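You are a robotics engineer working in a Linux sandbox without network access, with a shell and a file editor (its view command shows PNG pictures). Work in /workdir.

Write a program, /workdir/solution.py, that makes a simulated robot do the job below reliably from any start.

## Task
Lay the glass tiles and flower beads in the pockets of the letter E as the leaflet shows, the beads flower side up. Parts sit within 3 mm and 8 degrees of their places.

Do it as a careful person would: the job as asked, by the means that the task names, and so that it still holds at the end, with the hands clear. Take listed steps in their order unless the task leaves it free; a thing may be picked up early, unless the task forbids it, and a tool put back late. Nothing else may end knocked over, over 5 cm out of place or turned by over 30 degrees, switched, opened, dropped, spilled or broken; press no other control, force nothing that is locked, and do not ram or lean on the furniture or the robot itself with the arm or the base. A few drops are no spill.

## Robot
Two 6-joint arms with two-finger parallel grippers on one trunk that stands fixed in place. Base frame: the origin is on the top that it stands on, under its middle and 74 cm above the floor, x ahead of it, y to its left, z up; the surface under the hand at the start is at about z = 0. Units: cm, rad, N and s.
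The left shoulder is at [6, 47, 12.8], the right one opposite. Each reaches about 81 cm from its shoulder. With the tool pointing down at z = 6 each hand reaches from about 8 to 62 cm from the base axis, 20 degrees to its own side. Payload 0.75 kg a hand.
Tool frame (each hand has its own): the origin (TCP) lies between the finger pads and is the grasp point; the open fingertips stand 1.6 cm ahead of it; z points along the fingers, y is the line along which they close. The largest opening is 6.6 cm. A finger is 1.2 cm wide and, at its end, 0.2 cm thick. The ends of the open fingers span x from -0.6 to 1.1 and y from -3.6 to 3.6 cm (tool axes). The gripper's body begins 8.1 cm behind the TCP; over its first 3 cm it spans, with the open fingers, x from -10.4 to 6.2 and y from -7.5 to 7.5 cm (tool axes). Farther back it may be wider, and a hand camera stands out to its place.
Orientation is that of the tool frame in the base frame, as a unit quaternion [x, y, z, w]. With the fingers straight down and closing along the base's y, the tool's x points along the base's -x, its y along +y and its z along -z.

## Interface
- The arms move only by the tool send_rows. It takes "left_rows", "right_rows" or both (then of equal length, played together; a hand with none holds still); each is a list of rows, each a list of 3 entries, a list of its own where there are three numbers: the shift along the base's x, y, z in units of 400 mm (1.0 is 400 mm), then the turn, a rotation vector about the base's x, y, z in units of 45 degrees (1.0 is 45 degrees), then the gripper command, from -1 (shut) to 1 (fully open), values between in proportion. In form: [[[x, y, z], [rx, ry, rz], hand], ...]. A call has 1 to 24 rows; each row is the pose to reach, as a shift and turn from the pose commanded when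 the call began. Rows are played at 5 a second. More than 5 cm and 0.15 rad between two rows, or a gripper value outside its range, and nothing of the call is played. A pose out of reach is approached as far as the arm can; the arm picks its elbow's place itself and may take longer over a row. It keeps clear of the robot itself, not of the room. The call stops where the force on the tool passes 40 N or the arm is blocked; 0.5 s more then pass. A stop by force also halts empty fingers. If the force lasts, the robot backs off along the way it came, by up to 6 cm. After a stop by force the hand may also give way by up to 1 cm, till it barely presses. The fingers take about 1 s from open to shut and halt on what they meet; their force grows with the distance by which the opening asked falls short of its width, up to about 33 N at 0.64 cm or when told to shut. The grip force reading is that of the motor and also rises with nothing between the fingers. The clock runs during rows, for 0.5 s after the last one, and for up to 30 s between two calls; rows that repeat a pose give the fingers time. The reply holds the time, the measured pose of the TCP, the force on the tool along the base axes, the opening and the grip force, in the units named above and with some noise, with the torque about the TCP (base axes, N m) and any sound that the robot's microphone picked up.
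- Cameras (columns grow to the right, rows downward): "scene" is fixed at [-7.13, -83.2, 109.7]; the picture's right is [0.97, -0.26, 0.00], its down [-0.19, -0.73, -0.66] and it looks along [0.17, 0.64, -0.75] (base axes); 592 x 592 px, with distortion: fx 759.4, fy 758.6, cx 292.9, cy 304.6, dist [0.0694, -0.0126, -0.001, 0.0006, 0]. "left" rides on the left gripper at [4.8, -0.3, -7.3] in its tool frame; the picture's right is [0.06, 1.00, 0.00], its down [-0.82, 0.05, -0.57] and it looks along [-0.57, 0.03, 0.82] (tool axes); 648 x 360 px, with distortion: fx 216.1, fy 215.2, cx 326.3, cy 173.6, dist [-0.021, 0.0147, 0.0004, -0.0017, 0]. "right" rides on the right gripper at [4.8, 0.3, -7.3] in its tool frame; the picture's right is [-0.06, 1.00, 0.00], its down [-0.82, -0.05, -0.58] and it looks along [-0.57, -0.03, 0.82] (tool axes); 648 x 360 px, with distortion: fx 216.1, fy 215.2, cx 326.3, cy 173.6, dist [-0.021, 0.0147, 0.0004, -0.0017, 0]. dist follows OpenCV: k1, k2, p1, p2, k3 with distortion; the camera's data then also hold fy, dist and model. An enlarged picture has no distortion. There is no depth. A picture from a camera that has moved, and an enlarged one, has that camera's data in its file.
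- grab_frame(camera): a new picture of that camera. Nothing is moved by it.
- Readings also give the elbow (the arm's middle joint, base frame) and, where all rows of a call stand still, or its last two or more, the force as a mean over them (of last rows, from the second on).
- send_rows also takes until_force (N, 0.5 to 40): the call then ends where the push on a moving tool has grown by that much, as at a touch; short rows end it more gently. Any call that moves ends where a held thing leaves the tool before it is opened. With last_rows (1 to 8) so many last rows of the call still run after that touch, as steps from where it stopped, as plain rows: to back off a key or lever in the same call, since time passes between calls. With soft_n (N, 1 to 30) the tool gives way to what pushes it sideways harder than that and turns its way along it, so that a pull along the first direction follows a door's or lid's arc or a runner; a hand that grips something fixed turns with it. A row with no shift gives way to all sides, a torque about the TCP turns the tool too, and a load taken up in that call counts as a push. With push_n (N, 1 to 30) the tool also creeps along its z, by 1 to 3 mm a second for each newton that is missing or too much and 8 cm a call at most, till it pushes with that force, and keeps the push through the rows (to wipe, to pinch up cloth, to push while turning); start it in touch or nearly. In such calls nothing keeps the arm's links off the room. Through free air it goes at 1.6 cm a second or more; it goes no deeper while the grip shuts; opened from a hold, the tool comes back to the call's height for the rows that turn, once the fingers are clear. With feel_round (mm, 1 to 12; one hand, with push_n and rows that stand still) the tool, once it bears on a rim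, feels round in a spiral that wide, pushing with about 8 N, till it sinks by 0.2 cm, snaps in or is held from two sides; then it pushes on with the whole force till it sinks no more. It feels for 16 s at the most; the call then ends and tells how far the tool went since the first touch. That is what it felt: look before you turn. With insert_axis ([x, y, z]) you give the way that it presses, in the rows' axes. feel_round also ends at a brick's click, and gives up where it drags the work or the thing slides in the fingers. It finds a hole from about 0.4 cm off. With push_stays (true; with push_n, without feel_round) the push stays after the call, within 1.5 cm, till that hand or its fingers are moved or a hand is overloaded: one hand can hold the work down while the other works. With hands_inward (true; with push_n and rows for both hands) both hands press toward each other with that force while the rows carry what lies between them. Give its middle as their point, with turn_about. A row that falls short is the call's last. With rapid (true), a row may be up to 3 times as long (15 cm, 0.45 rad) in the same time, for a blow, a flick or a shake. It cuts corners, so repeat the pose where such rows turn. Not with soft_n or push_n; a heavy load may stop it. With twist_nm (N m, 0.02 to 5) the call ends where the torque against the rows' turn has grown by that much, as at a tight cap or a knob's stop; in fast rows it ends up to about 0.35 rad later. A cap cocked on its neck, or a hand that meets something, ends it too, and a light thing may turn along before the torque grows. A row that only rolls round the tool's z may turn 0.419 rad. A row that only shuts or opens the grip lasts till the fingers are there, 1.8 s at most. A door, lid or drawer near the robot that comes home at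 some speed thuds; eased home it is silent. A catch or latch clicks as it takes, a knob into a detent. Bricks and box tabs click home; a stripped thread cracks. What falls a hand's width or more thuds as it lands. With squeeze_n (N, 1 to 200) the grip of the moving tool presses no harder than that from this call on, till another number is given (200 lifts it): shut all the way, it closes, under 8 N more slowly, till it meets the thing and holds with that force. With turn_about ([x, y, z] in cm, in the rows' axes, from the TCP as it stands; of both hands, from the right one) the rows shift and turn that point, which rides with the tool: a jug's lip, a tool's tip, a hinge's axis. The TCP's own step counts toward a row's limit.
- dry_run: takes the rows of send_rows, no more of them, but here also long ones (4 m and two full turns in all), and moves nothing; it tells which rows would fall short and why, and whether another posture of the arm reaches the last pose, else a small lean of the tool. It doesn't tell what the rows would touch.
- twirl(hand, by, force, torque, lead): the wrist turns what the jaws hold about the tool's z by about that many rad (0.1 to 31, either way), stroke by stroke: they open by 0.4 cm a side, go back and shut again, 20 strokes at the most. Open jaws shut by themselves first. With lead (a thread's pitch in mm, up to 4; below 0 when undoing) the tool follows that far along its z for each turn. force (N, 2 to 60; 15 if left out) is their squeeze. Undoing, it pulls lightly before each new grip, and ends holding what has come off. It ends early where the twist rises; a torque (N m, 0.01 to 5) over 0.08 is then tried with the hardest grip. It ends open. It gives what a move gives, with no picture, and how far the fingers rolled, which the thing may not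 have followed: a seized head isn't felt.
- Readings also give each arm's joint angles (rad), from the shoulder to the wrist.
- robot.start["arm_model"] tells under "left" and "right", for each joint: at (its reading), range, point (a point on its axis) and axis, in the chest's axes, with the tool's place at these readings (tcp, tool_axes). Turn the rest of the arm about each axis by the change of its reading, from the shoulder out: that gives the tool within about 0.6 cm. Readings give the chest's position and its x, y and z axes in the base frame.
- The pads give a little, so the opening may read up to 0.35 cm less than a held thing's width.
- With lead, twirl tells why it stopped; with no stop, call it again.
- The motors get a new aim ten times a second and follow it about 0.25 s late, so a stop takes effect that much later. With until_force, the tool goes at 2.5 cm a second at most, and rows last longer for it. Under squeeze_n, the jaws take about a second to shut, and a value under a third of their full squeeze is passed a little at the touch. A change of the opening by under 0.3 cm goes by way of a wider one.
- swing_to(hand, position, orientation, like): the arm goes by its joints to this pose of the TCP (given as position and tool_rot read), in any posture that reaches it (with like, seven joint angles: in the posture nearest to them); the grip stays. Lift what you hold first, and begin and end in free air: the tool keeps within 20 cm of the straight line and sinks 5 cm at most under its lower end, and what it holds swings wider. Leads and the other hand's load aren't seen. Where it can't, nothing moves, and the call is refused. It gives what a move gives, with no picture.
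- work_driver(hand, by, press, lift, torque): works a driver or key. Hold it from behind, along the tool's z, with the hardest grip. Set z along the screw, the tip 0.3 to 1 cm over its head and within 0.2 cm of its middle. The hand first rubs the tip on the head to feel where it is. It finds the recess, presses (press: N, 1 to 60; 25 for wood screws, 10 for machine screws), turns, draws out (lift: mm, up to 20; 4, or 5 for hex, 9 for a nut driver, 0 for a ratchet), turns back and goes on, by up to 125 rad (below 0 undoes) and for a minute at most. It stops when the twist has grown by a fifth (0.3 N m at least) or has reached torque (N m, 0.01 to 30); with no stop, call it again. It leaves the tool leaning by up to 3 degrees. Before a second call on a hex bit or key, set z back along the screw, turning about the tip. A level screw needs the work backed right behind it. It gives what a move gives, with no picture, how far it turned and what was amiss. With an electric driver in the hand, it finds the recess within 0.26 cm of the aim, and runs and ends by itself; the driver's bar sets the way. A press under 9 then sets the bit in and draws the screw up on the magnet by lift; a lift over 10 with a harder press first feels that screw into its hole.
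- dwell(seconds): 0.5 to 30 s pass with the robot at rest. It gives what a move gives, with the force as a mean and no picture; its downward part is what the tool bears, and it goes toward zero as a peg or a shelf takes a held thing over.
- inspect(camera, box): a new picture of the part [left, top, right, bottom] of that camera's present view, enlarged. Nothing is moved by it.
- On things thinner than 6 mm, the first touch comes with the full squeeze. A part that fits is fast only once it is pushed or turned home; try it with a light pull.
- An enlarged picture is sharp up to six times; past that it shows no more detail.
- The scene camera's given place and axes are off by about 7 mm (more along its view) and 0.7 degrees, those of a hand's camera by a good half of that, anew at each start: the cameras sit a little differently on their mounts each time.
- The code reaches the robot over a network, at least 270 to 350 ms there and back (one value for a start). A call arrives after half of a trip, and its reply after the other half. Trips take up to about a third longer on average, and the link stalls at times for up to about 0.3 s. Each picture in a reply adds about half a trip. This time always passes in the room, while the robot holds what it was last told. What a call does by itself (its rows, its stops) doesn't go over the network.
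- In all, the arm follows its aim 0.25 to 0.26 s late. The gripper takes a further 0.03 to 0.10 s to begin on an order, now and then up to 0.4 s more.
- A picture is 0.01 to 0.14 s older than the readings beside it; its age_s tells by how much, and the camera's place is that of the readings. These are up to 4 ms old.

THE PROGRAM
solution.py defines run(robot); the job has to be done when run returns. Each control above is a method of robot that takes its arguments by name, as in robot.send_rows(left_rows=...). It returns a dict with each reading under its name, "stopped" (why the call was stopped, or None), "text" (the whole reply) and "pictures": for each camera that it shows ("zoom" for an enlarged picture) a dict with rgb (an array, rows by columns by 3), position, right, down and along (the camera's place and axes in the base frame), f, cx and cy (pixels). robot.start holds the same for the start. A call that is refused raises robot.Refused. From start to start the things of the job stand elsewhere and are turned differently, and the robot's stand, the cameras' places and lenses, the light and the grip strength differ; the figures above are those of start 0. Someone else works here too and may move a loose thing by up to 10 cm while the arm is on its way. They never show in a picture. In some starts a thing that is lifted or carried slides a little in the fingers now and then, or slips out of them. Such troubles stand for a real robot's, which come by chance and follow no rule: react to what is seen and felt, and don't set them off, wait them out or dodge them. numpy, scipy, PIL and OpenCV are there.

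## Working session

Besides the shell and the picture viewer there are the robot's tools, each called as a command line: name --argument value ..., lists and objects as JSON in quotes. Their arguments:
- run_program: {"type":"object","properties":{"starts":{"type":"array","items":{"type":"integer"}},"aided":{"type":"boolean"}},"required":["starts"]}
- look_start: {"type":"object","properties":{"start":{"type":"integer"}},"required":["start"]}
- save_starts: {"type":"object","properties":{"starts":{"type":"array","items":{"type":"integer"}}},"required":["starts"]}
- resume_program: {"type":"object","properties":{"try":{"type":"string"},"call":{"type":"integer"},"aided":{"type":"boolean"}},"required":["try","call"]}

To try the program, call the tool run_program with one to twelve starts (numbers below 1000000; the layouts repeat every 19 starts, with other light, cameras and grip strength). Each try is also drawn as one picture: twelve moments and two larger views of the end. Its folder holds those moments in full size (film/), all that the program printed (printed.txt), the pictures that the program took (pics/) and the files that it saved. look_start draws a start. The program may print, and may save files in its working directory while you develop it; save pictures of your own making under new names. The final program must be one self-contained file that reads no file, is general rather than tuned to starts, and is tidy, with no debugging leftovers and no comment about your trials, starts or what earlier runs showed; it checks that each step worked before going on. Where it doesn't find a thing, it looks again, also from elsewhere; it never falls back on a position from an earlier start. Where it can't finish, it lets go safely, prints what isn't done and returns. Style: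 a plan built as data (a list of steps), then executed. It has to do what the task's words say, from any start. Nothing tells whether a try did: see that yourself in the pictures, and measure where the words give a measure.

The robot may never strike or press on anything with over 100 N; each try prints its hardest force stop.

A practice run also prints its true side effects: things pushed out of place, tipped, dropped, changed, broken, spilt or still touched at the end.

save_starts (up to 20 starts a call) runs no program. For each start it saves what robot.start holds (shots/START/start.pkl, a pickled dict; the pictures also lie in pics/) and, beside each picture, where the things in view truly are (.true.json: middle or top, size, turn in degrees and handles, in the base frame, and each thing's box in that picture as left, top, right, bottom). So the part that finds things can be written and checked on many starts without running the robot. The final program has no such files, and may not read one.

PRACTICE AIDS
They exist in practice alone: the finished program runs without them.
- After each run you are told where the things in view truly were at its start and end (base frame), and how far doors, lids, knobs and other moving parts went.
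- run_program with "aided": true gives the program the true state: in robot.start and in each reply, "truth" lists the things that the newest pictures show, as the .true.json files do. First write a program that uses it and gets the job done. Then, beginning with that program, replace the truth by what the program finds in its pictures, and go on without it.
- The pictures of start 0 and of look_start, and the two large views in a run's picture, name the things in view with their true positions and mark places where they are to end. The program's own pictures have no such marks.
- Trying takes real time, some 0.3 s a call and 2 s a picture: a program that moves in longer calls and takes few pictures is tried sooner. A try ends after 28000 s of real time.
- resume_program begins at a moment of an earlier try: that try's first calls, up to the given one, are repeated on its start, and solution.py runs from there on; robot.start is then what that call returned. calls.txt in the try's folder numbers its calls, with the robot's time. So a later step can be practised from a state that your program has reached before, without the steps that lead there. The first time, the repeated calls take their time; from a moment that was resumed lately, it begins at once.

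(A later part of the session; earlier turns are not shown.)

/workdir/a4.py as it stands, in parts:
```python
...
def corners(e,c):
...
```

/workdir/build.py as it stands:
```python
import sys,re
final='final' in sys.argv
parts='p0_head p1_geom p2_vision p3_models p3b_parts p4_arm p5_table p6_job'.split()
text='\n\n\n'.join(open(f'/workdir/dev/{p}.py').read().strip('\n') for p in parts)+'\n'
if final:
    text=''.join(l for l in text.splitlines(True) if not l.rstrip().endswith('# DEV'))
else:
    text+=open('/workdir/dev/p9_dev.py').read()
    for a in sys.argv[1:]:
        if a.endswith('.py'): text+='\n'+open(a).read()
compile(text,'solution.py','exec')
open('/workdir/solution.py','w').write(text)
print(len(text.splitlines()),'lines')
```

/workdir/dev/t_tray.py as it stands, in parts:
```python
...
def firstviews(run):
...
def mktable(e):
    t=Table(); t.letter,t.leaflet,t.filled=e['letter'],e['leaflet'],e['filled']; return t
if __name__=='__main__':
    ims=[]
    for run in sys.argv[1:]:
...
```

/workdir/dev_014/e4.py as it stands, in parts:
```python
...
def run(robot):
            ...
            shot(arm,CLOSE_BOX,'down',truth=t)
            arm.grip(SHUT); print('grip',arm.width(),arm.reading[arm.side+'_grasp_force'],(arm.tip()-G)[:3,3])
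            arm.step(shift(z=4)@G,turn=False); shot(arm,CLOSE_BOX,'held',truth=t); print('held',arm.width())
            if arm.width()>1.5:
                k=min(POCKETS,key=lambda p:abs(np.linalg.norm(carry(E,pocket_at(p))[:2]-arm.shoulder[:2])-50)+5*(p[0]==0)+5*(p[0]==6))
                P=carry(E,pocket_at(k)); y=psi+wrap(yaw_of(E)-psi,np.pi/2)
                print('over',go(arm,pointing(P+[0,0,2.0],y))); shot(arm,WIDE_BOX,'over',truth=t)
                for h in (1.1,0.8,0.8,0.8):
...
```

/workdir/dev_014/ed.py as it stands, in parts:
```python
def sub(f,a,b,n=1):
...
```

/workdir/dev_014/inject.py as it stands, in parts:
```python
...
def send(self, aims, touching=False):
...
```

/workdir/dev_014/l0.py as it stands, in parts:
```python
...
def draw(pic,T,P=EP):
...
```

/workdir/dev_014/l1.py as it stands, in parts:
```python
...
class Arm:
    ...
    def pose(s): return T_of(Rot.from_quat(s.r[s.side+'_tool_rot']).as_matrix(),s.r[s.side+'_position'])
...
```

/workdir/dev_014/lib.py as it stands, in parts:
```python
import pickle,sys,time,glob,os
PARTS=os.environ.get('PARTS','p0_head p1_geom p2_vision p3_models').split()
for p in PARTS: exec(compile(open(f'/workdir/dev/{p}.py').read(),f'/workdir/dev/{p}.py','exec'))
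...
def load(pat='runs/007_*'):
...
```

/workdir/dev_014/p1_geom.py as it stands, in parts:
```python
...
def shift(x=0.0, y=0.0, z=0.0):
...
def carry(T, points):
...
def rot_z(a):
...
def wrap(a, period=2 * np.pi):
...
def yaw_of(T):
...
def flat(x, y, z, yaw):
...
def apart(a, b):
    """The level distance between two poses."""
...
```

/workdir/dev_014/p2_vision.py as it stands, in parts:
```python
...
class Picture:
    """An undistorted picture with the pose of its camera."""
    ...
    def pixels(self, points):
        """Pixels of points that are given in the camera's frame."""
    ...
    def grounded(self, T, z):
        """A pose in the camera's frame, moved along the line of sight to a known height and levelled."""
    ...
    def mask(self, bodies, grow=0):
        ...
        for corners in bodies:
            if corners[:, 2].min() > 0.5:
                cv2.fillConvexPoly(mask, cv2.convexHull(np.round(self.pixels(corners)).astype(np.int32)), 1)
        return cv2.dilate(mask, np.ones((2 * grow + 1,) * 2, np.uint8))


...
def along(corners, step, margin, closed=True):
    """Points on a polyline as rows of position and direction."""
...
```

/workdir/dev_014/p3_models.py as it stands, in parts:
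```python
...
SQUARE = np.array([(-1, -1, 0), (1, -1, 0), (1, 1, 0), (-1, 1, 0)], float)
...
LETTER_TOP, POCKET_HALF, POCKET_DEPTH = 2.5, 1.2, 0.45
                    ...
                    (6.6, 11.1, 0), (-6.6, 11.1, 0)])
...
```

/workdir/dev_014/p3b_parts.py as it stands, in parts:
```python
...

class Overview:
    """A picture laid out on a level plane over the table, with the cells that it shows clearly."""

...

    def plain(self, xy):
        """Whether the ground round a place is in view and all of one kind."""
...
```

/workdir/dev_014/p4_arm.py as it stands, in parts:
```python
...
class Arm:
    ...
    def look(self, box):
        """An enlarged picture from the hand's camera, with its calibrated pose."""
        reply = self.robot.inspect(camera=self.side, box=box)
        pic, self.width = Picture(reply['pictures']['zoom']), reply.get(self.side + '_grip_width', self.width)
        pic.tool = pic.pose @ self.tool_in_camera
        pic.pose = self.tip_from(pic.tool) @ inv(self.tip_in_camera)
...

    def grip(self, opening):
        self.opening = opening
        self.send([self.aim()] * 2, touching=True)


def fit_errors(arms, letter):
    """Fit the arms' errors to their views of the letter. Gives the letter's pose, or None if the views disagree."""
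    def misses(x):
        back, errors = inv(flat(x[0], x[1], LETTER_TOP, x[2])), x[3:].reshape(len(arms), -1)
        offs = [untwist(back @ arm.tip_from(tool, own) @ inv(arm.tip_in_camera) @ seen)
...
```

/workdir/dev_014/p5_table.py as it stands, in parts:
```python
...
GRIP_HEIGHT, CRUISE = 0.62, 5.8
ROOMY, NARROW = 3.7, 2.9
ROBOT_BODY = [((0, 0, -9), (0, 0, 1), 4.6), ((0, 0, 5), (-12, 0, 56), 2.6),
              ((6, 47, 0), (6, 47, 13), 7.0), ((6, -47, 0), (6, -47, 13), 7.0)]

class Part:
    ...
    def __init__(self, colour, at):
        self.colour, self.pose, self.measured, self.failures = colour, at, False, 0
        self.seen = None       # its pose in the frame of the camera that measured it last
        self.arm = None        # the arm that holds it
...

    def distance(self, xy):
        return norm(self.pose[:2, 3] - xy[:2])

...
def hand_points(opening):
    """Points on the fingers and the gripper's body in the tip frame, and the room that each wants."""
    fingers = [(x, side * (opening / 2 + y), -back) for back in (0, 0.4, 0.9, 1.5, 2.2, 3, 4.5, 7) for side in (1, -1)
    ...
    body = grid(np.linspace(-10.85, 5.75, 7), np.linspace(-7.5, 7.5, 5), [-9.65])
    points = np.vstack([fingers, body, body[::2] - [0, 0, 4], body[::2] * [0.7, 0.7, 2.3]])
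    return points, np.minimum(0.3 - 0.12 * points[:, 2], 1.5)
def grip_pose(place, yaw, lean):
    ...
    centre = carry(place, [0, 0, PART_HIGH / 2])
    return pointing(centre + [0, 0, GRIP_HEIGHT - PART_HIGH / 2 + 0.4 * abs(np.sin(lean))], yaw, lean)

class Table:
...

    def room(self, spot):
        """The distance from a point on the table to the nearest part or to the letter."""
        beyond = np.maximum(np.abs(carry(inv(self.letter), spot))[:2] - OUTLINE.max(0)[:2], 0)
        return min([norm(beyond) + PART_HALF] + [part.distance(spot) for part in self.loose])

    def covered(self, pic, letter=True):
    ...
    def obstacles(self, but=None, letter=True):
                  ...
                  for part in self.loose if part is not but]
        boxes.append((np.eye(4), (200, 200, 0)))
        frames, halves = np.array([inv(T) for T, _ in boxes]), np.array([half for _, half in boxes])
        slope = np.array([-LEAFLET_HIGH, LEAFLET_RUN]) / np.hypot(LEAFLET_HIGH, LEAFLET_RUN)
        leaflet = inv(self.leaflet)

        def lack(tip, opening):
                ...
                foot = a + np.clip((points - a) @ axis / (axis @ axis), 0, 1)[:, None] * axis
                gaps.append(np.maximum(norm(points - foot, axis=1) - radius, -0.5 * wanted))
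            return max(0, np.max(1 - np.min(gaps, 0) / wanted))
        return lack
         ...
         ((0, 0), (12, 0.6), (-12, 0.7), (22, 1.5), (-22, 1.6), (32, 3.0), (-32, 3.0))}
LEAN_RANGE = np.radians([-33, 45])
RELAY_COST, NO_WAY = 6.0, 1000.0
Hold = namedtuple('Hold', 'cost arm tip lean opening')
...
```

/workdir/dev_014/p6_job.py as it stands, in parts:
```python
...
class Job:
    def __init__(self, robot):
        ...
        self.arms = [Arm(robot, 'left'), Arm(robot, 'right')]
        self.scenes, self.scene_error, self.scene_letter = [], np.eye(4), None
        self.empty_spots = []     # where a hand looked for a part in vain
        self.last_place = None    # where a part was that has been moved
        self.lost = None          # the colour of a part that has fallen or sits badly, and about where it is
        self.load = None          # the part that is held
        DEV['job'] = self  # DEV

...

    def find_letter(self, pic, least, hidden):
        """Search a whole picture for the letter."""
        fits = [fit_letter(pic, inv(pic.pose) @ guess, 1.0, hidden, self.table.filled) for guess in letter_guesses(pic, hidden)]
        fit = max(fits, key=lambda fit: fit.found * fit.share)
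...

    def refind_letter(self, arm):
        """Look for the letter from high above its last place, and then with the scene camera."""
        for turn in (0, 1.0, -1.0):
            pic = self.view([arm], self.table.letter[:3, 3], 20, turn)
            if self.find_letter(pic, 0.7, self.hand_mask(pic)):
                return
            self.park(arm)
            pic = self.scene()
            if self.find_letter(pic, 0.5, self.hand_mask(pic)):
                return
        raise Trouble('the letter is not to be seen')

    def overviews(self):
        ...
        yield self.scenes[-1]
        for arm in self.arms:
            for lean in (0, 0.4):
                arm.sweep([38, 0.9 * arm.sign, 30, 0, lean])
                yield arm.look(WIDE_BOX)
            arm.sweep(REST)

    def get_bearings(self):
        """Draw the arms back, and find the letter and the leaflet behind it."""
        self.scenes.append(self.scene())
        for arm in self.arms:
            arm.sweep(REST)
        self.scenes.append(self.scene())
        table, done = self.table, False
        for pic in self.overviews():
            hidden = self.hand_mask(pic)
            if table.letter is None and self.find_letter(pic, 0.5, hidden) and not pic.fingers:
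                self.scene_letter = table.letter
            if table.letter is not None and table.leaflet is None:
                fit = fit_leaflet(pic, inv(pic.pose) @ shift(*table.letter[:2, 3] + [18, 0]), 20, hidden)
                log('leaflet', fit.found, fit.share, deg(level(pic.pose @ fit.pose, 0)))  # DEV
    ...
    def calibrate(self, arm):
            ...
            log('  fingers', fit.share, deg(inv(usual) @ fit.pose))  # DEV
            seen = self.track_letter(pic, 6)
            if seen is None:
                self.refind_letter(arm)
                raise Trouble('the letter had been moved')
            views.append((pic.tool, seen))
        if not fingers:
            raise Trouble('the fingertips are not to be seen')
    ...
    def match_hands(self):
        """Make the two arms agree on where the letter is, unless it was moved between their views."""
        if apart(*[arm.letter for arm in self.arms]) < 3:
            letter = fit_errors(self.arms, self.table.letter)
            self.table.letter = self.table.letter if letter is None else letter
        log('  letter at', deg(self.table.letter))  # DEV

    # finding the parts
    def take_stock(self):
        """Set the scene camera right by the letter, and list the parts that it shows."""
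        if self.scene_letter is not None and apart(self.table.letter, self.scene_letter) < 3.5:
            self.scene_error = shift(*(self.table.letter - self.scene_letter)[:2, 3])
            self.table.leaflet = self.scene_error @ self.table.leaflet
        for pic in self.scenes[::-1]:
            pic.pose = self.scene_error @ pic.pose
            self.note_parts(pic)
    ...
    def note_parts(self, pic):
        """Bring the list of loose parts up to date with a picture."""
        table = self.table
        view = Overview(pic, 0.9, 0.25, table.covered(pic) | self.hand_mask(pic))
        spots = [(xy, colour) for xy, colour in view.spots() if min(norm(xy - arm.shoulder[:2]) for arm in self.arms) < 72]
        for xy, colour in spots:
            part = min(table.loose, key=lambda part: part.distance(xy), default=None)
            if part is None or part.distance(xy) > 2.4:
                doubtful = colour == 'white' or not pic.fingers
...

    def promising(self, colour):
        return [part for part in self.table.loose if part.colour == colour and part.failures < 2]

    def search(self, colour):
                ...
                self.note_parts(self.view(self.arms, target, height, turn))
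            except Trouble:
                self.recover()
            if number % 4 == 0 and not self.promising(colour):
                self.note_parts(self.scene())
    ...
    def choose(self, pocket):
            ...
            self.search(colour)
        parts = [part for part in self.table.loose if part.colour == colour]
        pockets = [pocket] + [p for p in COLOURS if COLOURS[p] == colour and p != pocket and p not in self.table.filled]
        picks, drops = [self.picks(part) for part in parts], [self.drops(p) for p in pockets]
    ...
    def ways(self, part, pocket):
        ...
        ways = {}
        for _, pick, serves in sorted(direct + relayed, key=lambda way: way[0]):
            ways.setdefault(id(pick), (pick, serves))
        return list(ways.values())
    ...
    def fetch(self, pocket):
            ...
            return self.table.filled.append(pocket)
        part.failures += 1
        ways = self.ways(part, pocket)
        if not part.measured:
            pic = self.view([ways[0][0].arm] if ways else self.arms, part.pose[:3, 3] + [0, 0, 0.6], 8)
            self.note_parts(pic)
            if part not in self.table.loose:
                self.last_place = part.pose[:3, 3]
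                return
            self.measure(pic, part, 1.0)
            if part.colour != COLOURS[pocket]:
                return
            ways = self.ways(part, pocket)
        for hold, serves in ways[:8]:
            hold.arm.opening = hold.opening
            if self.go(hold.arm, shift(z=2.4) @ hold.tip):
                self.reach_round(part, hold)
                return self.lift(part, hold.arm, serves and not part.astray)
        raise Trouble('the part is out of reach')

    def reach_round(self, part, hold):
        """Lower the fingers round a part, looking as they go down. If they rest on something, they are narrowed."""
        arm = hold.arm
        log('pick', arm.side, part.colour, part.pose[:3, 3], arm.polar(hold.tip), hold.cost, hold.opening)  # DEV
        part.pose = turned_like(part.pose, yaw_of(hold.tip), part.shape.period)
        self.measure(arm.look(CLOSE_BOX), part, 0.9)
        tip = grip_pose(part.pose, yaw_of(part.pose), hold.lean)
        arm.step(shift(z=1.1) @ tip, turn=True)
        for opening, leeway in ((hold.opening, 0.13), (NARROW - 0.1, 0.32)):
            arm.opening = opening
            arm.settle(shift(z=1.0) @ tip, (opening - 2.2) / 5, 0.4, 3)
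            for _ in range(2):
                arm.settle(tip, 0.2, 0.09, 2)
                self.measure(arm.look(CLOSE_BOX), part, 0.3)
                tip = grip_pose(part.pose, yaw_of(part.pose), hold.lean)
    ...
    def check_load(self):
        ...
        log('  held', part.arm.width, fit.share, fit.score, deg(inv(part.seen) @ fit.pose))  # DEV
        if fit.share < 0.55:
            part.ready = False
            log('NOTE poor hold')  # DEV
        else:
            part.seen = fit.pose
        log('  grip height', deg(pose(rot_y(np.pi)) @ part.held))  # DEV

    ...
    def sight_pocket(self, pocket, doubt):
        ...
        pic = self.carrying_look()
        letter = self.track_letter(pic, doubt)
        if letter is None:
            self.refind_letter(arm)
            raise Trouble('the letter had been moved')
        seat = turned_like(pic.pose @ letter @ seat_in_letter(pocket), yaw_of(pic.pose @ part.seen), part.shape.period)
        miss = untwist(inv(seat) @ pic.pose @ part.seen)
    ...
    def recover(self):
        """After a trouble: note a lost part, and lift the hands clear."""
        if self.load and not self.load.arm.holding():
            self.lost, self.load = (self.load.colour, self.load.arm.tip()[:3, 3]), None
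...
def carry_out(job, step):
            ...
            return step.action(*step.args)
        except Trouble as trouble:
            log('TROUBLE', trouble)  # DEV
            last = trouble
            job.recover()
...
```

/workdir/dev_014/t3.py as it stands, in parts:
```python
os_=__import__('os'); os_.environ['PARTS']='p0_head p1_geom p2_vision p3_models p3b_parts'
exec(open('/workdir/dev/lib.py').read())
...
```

View /workdir/pics/v.png

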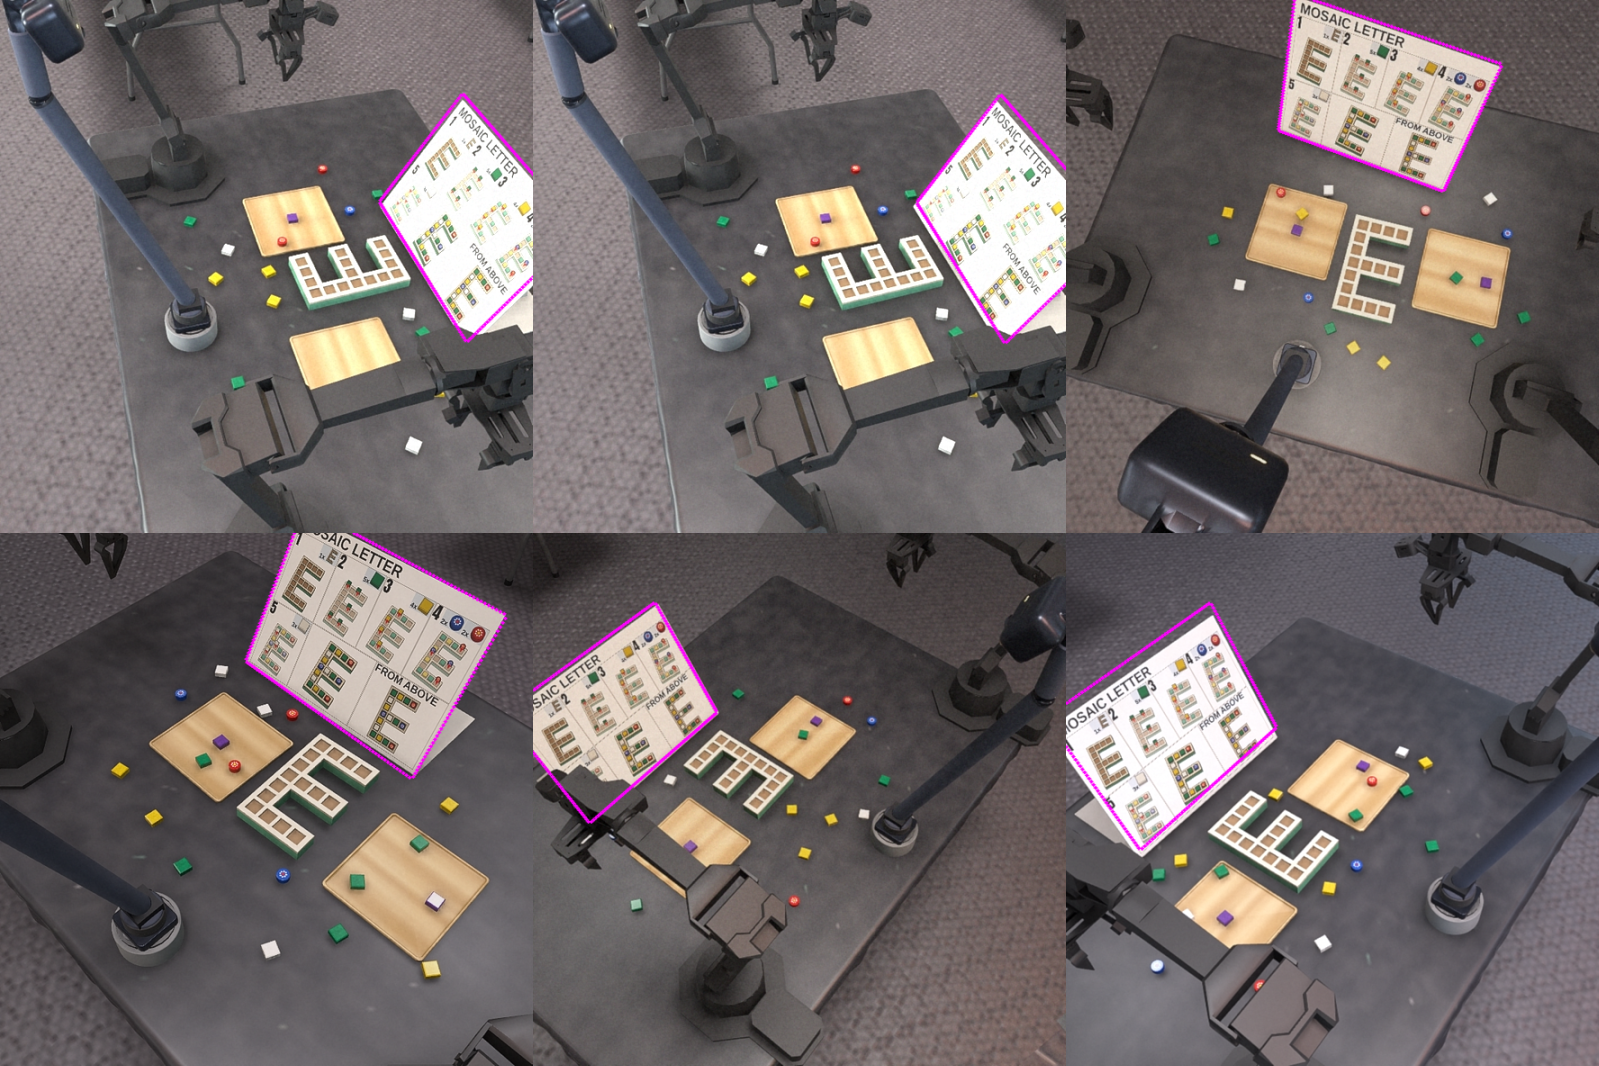

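```bash
cd /workdir && python3 - <<'EOF'
exec(open('dev/ed.py').read())
import inspect; print(open('dev/ed.py').read())
sub('p2_vision','''            if corners[:, 2].min() > 0.5:
                cv2.fillConvexPoly(mask, cv2.convexHull(np.round(self.pixels(corners)).astype(np.int32)), 1)
''','''            ahead, behind = corners[corners[:, 2] > 1], corners[corners[:, 2] <= 1]
            cuts = [a + (b - a) * (a[2] - 1) / (a[2] - b[2]) for a, b in product(ahead, behind)]
            if len(ahead):
                cv2.fillConvexPoly(mask, cv2.convexHull(np.round(self.pixels(np.vstack([ahead] + cuts))).astype(np.int32)), 1)
''')
sub('p3b_parts','''    def plain(self, xy):''','''    def tray_beside(self, xy):
        """The pose of a wooden tray that stands beside a place, fitted by its nearest corner, or None."""
        red, _, blue = np.log(self.soft[self.seen]).T
        wood = 2.5 * red - 1.5 * blue
        offsets = self.points[self.seen] - [*xy, 0]
        near = np.abs(norm(offsets[:, :2], axis=1) - 4.2) < 2.6
        votes = np.tanh((wood[near] - np.quantile(wood, 0.15) - 0.95) / 0.2) * self.cell ** 2
        bins, found = np.arange(-7, 7.01, self.cell), []
        for yaw in np.radians(np.arange(0, 360, 3)):
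            x, y, _ = (offsets[near] @ rot_z(yaw)).T
            area = np.histogram2d(x, y, (bins, bins), weights=votes)[0].cumsum(0).cumsum(1)
            corner = bins[1:][list(np.unravel_index(np.argmax(area), area.shape))]
            found.append((area.max(), corner.min(), flat(*xy, 0, yaw) @ shift(*corner - TRAY_HALF)))
        area, depth, tray = max(found, key=lambda match: match[0])
        return tray if area > 6 and depth < 0 else None

    def plain(self, xy):''')
sub('p3b_parts','''class Overview:''','''TRAY_HALF, TRAY_HIGH = 9.3, 0.87


class Overview:''')
EOF
cat > dev/t_tray2.py <<'EOF'
exec(open('/workdir/dev/t_tray.py').read().split("if __name__=='__main__':\n    ims")[0])
ims=[]
for run in sys.argv[1:]:
    L,F,V=firstviews(run)
    for k,c,at in V:
        e,pic=getpic(L,F,k); t0=time.time(); v=Overview(pic,TRAY_HIGH,0.12,mktable(e).covered(pic)); T=v.tray_beside(at[:2])
        im=pic.rgb[...,::-1].copy(); u=pic.pixels(carry(inv(pic.pose),at+[0,0,0.6])).astype(int)
        if T is not None: draw(pic,inv(pic.pose)@T,along(SQUARE*TRAY_HALF+[0,0,TRAY_HIGH],0.3,0),im,r=16)
        im=cv2.copyMakeBorder(im,200,200,200,200,0)[u[1]+90:u[1]+310,u[0]+70:u[0]+330].copy()
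        cv2.putText(im,'%s %d'%(run[-3:],k),(3,16),0,0.5,(0,0,255),2)
        wood=np.log(im[...,2]+15.)-np.log(im[...,0]+15.)
        if T is not None or np.mean((im[...,2]>170)&(wood>0.25))>0.12: ims.append(im)
print(len(ims),time.time()-t0)
mont(ims,'/workdir/pics/v.png',9,0.75)
EOF
python3 dev/t_tray2.py 014_start2 014_start0 014_start6 014_start12 011_start1 011_start3 011_start4 011_start7
```

```text
def sub(f,a,b,n=1):
    s=open('/workdir/dev/'+f).read(); assert s.count(a)>=1 and (n==0 or s.count(a)==n),(f,s.count(a),a); open('/workdir/dev/'+f,'w').write(s.replace(a,b))
Traceback (most recent call last):
  File "<stdin>", line 3, in <module>
  File "<string>", line 2, in sub
FileNotFoundError: [Errno 2] No such file or directory: '/workdir/dev/p2_vision'
Traceback (most recent call last):
  File "/workdir/dev/t_tray2.py", line 6, in <module>
    e,pic=getpic(L,F,k); t0=time.time(); v=Overview(pic,TRAY_HIGH,0.12,mktable(e).covered(pic)); T=v.tray_beside(at[:2])
                                                        ^^^^^^^^^
NameError: name 'TRAY_HIGH' is not defined
```

View /workdir/pics/v.png

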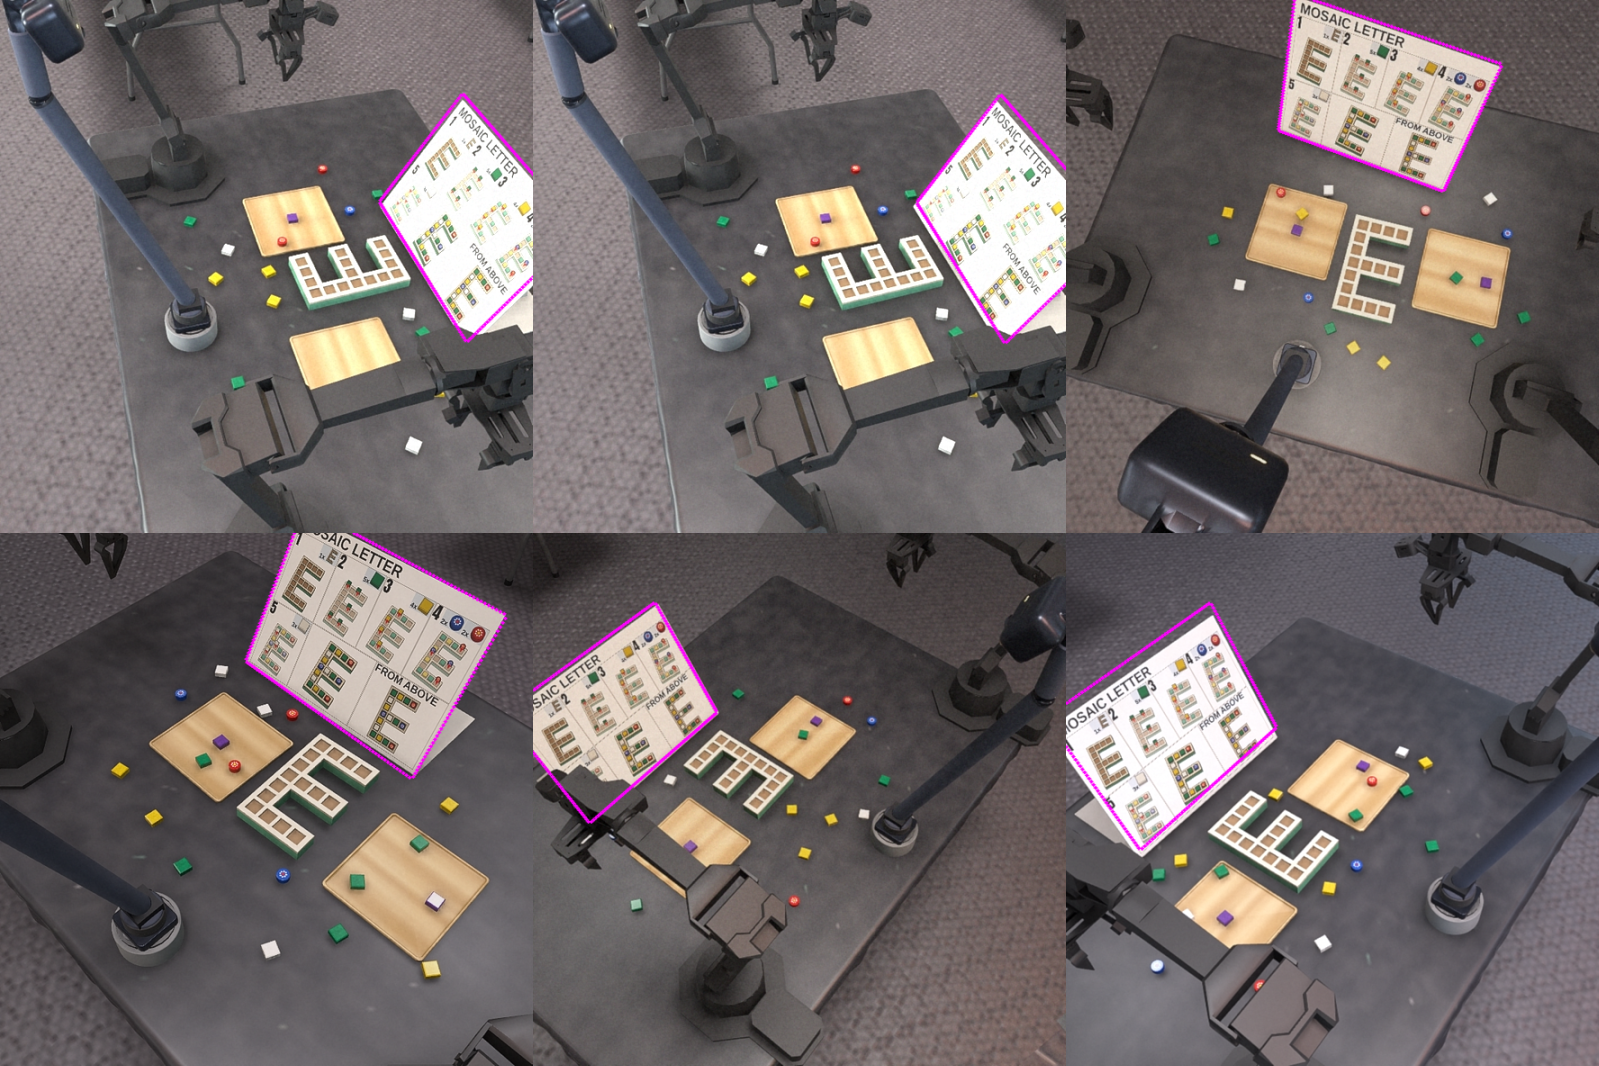

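```bash
cd /workdir && cat > dev/ed.py <<'EOF'
def sub(f,a,b,n=1):
    f='/workdir/dev/'+f+('' if f.endswith('.py') else '.py')
    s=open(f).read(); assert s.count(a)>=1 and (n==0 or s.count(a)==n),(f,s.count(a),a); open(f,'w').write(s.replace(a,b))
EOF
python3 - <<'EOF'
exec(open('dev/ed.py').read())
sub('p2_vision','''            if corners[:, 2].min() > 0.5:
                cv2.fillConvexPoly(mask, cv2.convexHull(np.round(self.pixels(corners)).astype(np.int32)), 1)
''','''            ahead, behind = corners[corners[:, 2] > 1], corners[corners[:, 2] <= 1]
            cuts = [a + (b - a) * (a[2] - 1) / (a[2] - b[2]) for a, b in product(ahead, behind)]
            if len(ahead):
                cv2.fillConvexPoly(mask, cv2.convexHull(np.round(self.pixels(np.vstack([ahead] + cuts))).astype(np.int32)), 1)
''')
sub('p3b_parts','''    def plain(self, xy):''','''    def tray_beside(self, xy):
        """The pose of a wooden tray that stands beside a place, fitted by its nearest corner, or None."""
        red, _, blue = np.log(self.soft[self.seen]).T
        wood = 2.5 * red - 1.5 * blue
        offsets = self.points[self.seen] - [*xy, 0]
        near = np.abs(norm(offsets[:, :2], axis=1) - 4.2) < 2.6
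        votes = np.tanh((wood[near] - np.quantile(wood, 0.15) - 0.95) / 0.2) * self.cell ** 2
        bins, found = np.arange(-7, 7.01, self.cell), []
        for yaw in np.radians(np.arange(0, 360, 3)):
            x, y, _ = (offsets[near] @ rot_z(yaw)).T
            area = np.histogram2d(x, y, (bins, bins), weights=votes)[0].cumsum(0).cumsum(1)
            corner = bins[1:][list(np.unravel_index(np.argmax(area), area.shape))]
            found.append((area.max(), corner.min(), flat(*xy, 0, yaw) @ shift(*corner - TRAY_HALF)))
        area, depth, tray = max(found, key=lambda match: match[0])
        return tray if area > 6 and depth < 0 else None

    def plain(self, xy):''')
sub('p3b_parts','''class Overview:''','''TRAY_HALF, TRAY_HIGH = 9.3, 0.87


class Overview:''')
EOF
python3 dev/t_tray2.py 014_start2 014_start0 014_start6 014_start12 011_start1 011_start3 011_start4 011_start7
```

```text
54 0.11453676223754883
```

View /workdir/pics/v.png

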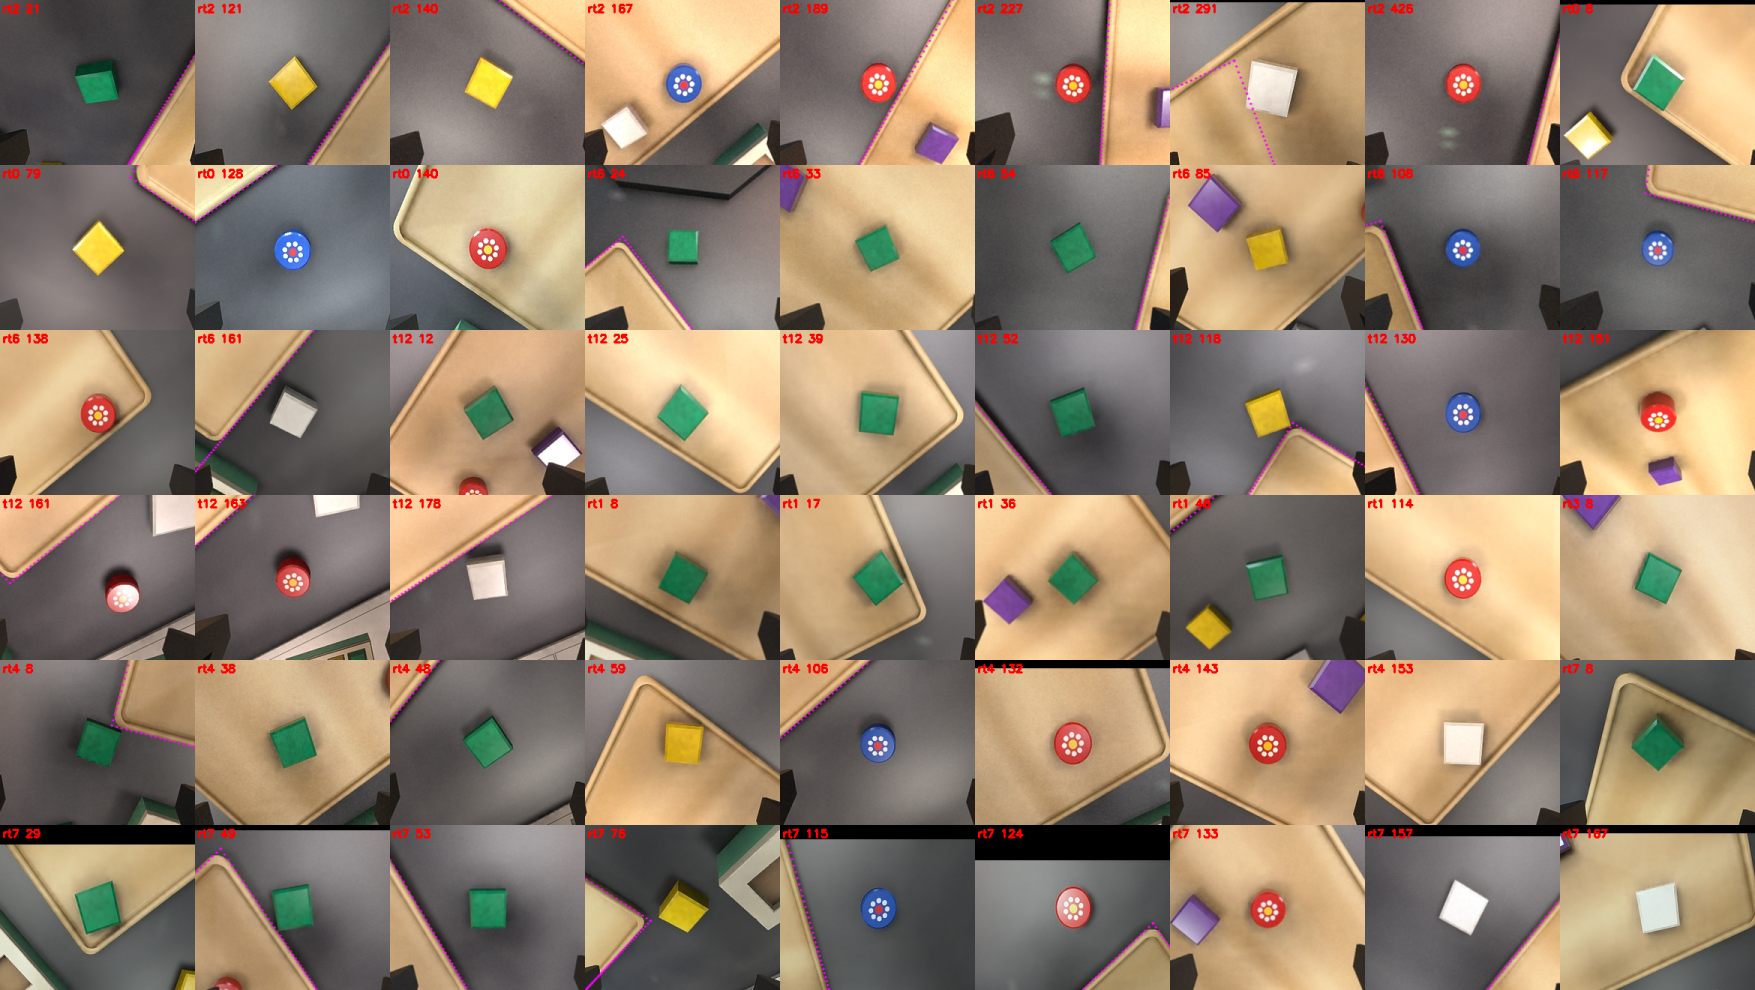

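```bash
cd /workdir && python3 - <<'EOF'
exec(open('dev/ed.py').read())
sub('p3b_parts','''        votes = np.tanh((wood[near] - np.quantile(wood, 0.15) - 0.95) / 0.2) * self.cell ** 2
''','''        votes = np.tanh((wood[near] - np.quantile(wood, 0.15) - 0.95) / 0.2)
''')
sub('p3b_parts','''        return tray if area > 6 and depth < 0 else None''','''        return tray if area * self.cell ** 2 > 6 and depth < 0 and np.mean(votes < -0.9) > 0.3 else None''')

# arm
sub('p4_arm','''        reply = self.robot.inspect(camera=self.side, box=box)
        pic, self.width = Picture(reply['pictures']['zoom']), reply.get(self.side + '_grip_width', self.width)
''','''        reply = self.robot.inspect(camera=self.side, box=box)
        pic = Picture(reply['pictures']['zoom'])
''')
sub('p4_arm','''    def grip(self, opening):
        self.opening = opening
        self.send([self.aim()] * 2, touching=True)
''','''    def grip(self, opening):
        self.opening = opening
        self.send([self.aim()] * 2, touching=True)

    def still_holding(self):
        """Read the fingers afresh."""
        self.width = self.robot.dwell(seconds=0.5)[self.side + '_grip_width']
        return self.holding()
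''')

# table
sub('p5_table','''        self.seen = None       # its pose''','''        self.tray = None       # the pose of a tray that stands beside it
        self.shunned = []      # the yaws of the holds that have failed on it
        self.seen = None       # its pose''')
sub('p5_table','''    def distance(self, xy):
''','''    def held_well(self):
        """Whether the hand stays clear of the letter when it sets the part into a pocket."""
        lowest = carry(inv(self.held), hand_points(2 * PART_HALF)[0])[:, 2].min()
        return lowest > POCKET_DEPTH - 0.2 and LEAN_RANGE[0] - 0.08 < self.lean < LEAN_RANGE[1]

    def distance(self, xy):
''')
sub('p5_table','''    """Points on the fingers and the gripper's body in the tip frame, and the room that each wants."""''','''    """Points on the fingers, the camera and the gripper's body in the tip frame, and the room that each wants."""''')
sub('p5_table','''    points = np.vstack([fingers, body,''','''    camera = [(x, y, z) for x, z in ((6.3, -7.5), (7.7, -9.55)) for y in (-2.3, 0, 2.3)]
    points = np.vstack([fingers, camera, body,''')
sub('p5_table','0.4 * abs(np.sin(lean))','0.25 * abs(np.sin(lean))')
sub('p5_table','''        boxes.append((np.eye(4), (200, 200, 0)))
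''','''        boxes.append((np.eye(4), (200, 200, 0)))
        if but and but.tray is not None:
            boxes.append((but.tray, (TRAY_HALF, TRAY_HALF, TRAY_HIGH + but.pose[2, 3])))
''')
sub('p5_table','''                gaps.append(np.maximum(norm(points - foot, axis=1) - radius, -0.5 * wanted))
            return max(0, np.max(1 - np.min(gaps, 0) / wanted))''','''                gaps.append(np.maximum(norm(points - foot, axis=1) - radius, -0.15))
            gap = np.min(gaps, 0)
            return max(0, np.max(1 - gap / np.where(gap > 0, wanted, 0.3)))''')
sub('p5_table','''LEAN_RANGE = np.radians([-33, 45])
''','')
sub('p5_table','''ROOMY, NARROW = 3.7, 2.9
''','''ROOMY, NARROW = 3.7, 2.9
LEAN_RANGE = np.radians([-33, 43])
''')

# job
sub('p6_job','''        self.scenes, self.scene_error, self.scene_letter = [], np.eye(4), None
''','''        self.scenes, self.scene_error = [], np.eye(4)
''')
sub('p6_job','''        table, done = self.table, False
        for pic in self.overviews():
            hidden = self.hand_mask(pic)
            if table.letter is None and self.find_letter(pic, 0.5, hidden) and not pic.fingers:
                self.scene_letter = table.letter
''','''        table = self.table
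        for pic in self.overviews():
            hidden = self.hand_mask(pic)
            if table.letter is None:
                self.find_letter(pic, 0.5, hidden)
''')
sub('p6_job','''        """Make the two arms agree on where the letter is, unless it was moved between their views."""
        if apart(*[arm.letter for arm in self.arms]) < 3:
            letter = fit_errors(self.arms, self.table.letter)
            self.table.letter = self.table.letter if letter is None else letter
        log('  letter at', deg(self.table.letter))  # DEV
''','''        """Make the two arms agree on where the letter is. One that saw it before it was moved looks again."""
        for arm in self.arms:
            self.sight_letter(self.view([arm], self.table.letter[:3, 3], 9), arm, 6)
            log('  again', deg(inv(arm.letter) @ self.table.letter))  # DEV
            if apart(self.table.letter, arm.letter) > 0.5 or abs(yaw_of(inv(arm.letter) @ self.table.letter)) > 0.03:
                self.calibrate(arm)
        letter = fit_errors(self.arms, self.table.letter)
        self.table.letter = self.table.letter if letter is None else letter
        log('  letter at', deg(self.table.letter))  # DEV
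''')
sub('p6_job','''            seen = self.track_letter(pic, 6)
            if seen is None:
                self.refind_letter(arm)
                raise Trouble('the letter had been moved')
            views.append((pic.tool, seen))
''','''            views.append((pic.tool, self.sight_letter(pic, arm, 6)))
''')
sub('p6_job','''    def refind_letter(self, arm):
        """Look for the letter from high above its last place, and then with the scene camera."""
        for turn in (0, 1.0, -1.0):
            pic = self.view([arm], self.table.letter[:3, 3], 20, turn)
            if self.find_letter(pic, 0.7, self.hand_mask(pic)):
                return
            self.park(arm)
            pic = self.scene()
            if self.find_letter(pic, 0.5, self.hand_mask(pic)):
                return
        raise Trouble('the letter is not to be seen')
''','''    def sight_letter(self, pic, arm, doubt):
        """The letter's pose in a hand's picture. If it is gone, it is looked for from high up and with the scene camera."""
        seen = self.track_letter(pic, doubt)
        if seen is not None:
            return seen
        for turn in (0, 1.0, -1.0):
            if self.find_letter(self.view([arm], self.table.letter[:3, 3], 20, turn), 0.7):
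                raise Trouble('the letter had been moved')
            self.park(arm)
            if self.find_letter(self.scene(), 0.5):
                raise Trouble('the letter had been moved')
        raise Trouble('the letter is not to be seen')
''')
sub('p6_job','''    def find_letter(self, pic, least, hidden):
        """Search a whole picture for the letter."""
''','''    def find_letter(self, pic, least):
        """Search a whole picture for the letter."""
        hidden = self.hand_mask(pic)
''')
sub('p6_job','''            hidden = self.hand_mask(pic)
            if table.letter is None:
                self.find_letter(pic, 0.5, hidden)
''','''            if table.letter is None:
                self.find_letter(pic, 0.5)
''')
sub('p6_job','''[18, 0]), 20, hidden)''','''[18, 0]), 20, self.hand_mask(pic))''')
sub('p6_job','''        letter = self.track_letter(pic, doubt)
        if letter is None:
            self.refind_letter(arm)
            raise Trouble('the letter had been moved')
        seat =''','''        letter = self.sight_letter(pic, arm, doubt)
        seat =''')
sub('p6_job','''        if self.scene_letter is not None and apart(self.table.letter, self.scene_letter) < 3.5:
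            self.scene_error = shift(*(self.table.letter - self.scene_letter)[:2, 3])
            self.table.leaflet = self.scene_error @ self.table.leaflet
        for pic in self.scenes[::-1]:
''','''        for arm in self.arms:
            self.park(arm)
        table, pic = self.table, self.scene()
        fit = fit_letter(pic, inv(pic.pose) @ table.letter, 3.0, self.hand_mask(pic))
        seen = pic.grounded(fit.pose, LETTER_TOP)
        log('scene letter', fit.found, fit.share, deg(inv(table.letter) @ seen))  # DEV
        if fit.share > 0.6 and apart(table.letter, seen) < 3.5:
            self.scene_error = shift(*(table.letter - seen)[:2, 3])
            table.leaflet = self.scene_error @ table.leaflet
        self.scenes[1:] = [pic]
        for pic in self.scenes[::-1]:
''')
sub('p6_job','''    def promising(self, colour):
        return [part for part in self.table.loose if part.colour == colour and part.failures < 2]
''','''    def listed(self, colour):
        return [part for part in self.table.loose if part.colour == colour]
''')
sub('p6_job','self.promising(colour)','self.listed(colour)',0)
sub('p6_job','''        self.empty_spots = []
        if all(part.colour != colour for part in self.table.loose):
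            self.lost = colour, self.table.letter[:3, 3]
            raise Trouble(f'no {colour} part is to be seen')
''','''        self.empty_spots, self.lost = [], (colour, self.table.letter[:3, 3])
        raise Trouble(f'no {colour} part is to be seen')
''')
sub('p6_job','''        parts = [part for part in self.table.loose if part.colour == colour]
        pockets =''','''        parts = self.listed(colour)
        pockets =''')
sub('p6_job','''        for _, pick, serves in sorted(direct + relayed, key=lambda way: way[0]):
''','''        for _, pick, serves in sorted(direct + relayed, key=lambda way: way[0] + 4 * part.shuns(way[1])):
''')
sub('p5_table','''    def distance(self, xy):
''','''    def shuns(self, hold):
        """How often the fingers have failed to close on it from about this direction."""
        return sum(abs(wrap(yaw_of(hold.tip) - yaw, np.pi)) < 0.6 for yaw in self.shunned)

    def distance(self, xy):
''')
sub('p6_job','''        part.failures += 1
        ways = self.ways(part, pocket)
        if not part.measured:
            pic = self.view([ways[0][0].arm] if ways else self.arms, part.pose[:3, 3] + [0, 0, 0.6], 8)
            self.note_parts(pic)
            if part not in self.table.loose:
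                self.last_place = part.pose[:3, 3]
                return
            self.measure(pic, part, 1.0)
            if part.colour != COLOURS[pocket]:
                return
            ways = self.ways(part, pocket)
        for hold, serves in ways[:8]:
            hold.arm.opening = hold.opening
            if self.go(hold.arm, shift(z=2.4) @ hold.tip):
                self.reach_round(part, hold)
                return self.lift(part, hold.arm, serves and not part.astray)
        raise Trouble('the part is out of reach')
''','''        part.failures += 1
        if not part.measured and not self.look_over(part, pocket):
            return
        for hold, serves in self.ways(part, pocket)[:8]:
            hold.arm.opening = hold.opening
            if self.go(hold.arm, shift(z=2.4) @ hold.tip):
                part.shunned.append(yaw_of(hold.tip))
                self.reach_round(part, hold)
                return self.lift(part, hold.arm, serves and not part.astray)
        part.measured = part.astray = False
        raise Trouble('the part is out of reach')

    def look_over(self, part, pocket):
        """Measure a part and what stands round it from close by. Tells whether it is there and suits the pocket."""
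        table, ways = self.table, self.ways(part, pocket)
        if part.failures > 3:
            self.strike_off(part)
            return False
        pic = self.view([ways[0][0].arm] if ways else self.arms, part.pose[:3, 3] + [0, 0, 0.6], 8)
        if table.from_letter(part.pose[:3, 3]) < 4:
            self.track_letter(pic, 1.0)
        self.note_parts(pic)
        if part not in table.loose:
            self.last_place = part.pose[:3, 3]
            return False
        self.measure(pic, part, 1.0)
        part.tray = Overview(pic, TRAY_HIGH, 0.12, table.covered(pic)).tray_beside(part.pose[:2, 3])
        if part.tray is not None: log('  tray', (inv(part.tray) @ part.pose)[:2, 3] - TRAY_HALF)  # DEV
        return part.colour == COLOURS[pocket]
''')
sub('p5_table','''    def room(self, spot):
        """The distance from a point on the table to the nearest part or to the letter."""
        beyond = np.maximum(np.abs(carry(inv(self.letter), spot))[:2] - OUTLINE.max(0)[:2], 0)
        return min([norm(beyond) + PART_HALF] + [part.distance(spot) for part in self.loose])
''','''    def from_letter(self, spot):
        return norm(np.maximum(np.abs(carry(inv(self.letter), spot))[:2] - OUTLINE.max(0)[:2], 0))

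    def room(self, spot):
        """The distance from a point on the table to the nearest part or to the letter."""
        return min([self.from_letter(spot) + PART_HALF] + [part.distance(spot) for part in self.loose])
''')
sub('p6_job','''            arm.settle(shift(z=1.0) @ tip, (opening - 2.2) / 5, 0.4, 3)
''','''            arm.settle(shift(z=1.0) @ tip, (opening - 2.2) / 5, 0.4, 3)
            if (arm.tip() - tip)[2, 3] > 1.45:
                raise Trouble('something is in the way of the fingers')
''')
sub('p6_job','''        arm.grip(SHUT)
        self.table.loose.remove(part)
''','''        arm.grip(SHUT)
        if arm.width > 2 * PART_HALF + 0.05:
            arm.grip(ROOMY)
            raise Trouble('the fingers have caught more than the part')
        self.table.loose.remove(part)
''')
sub('p6_job','''        if fit.share < 0.55:
            part.ready = False
            log('NOTE poor hold')  # DEV
        else:
            part.seen = fit.pose
''','''        if fit.share > 0.55:
            part.seen = fit.pose
        elif not part.arm.still_holding():
            raise Trouble('the part has slipped out')
        if fit.share <= 0.55 or not part.held_well():
            part.ready = False
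            log('NOTE poor hold')  # DEV
''')
sub('p6_job','''        if self.load and not self.load.arm.holding():''','''        if self.load and not self.load.arm.still_holding():''')
sub('p6_job','''                except Trouble:
                    pass
''','''                except (Trouble, self.robot.Refused):
                    continue
''')
sub('p6_job','''        except Trouble as trouble:
            log('TROUBLE', trouble)  # DEV
''','''        except Exception as trouble:
            log('TROUBLE', trouble, '' if isinstance(trouble, Trouble) else 'Traceback ' + traceback.format_exc())  # DEV
''')
EOF
python3 dev/t_tray2.py 014_start2 011_start7 && python3 build.py dev/inject.py
```

```text
18 0.13839054107666016
1740 lines
```

```bash
cd /workdir && python3 - <<'EOF'
exec(open('dev/ed.py').read())
sub('p6_job','''        if not part.measured and not self.look_over(part, pocket):''','''        if not part.astray and not self.look_over(part, pocket):''')
sub('p6_job','''        part.measured = part.astray = False
        raise Trouble('the part is out of reach')''','''        part.astray = False
        raise Trouble('the part is out of reach')''')
sub('p6_job','''        table, ways = self.table, self.ways(part, pocket)
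        if part.failures > 3:''','''        table, ways, part.measured = self.table, self.ways(part, pocket), False
        if part.failures > 4:''')
EOF
python3 build.py dev/inject.py
```

```text
1740 lines
```

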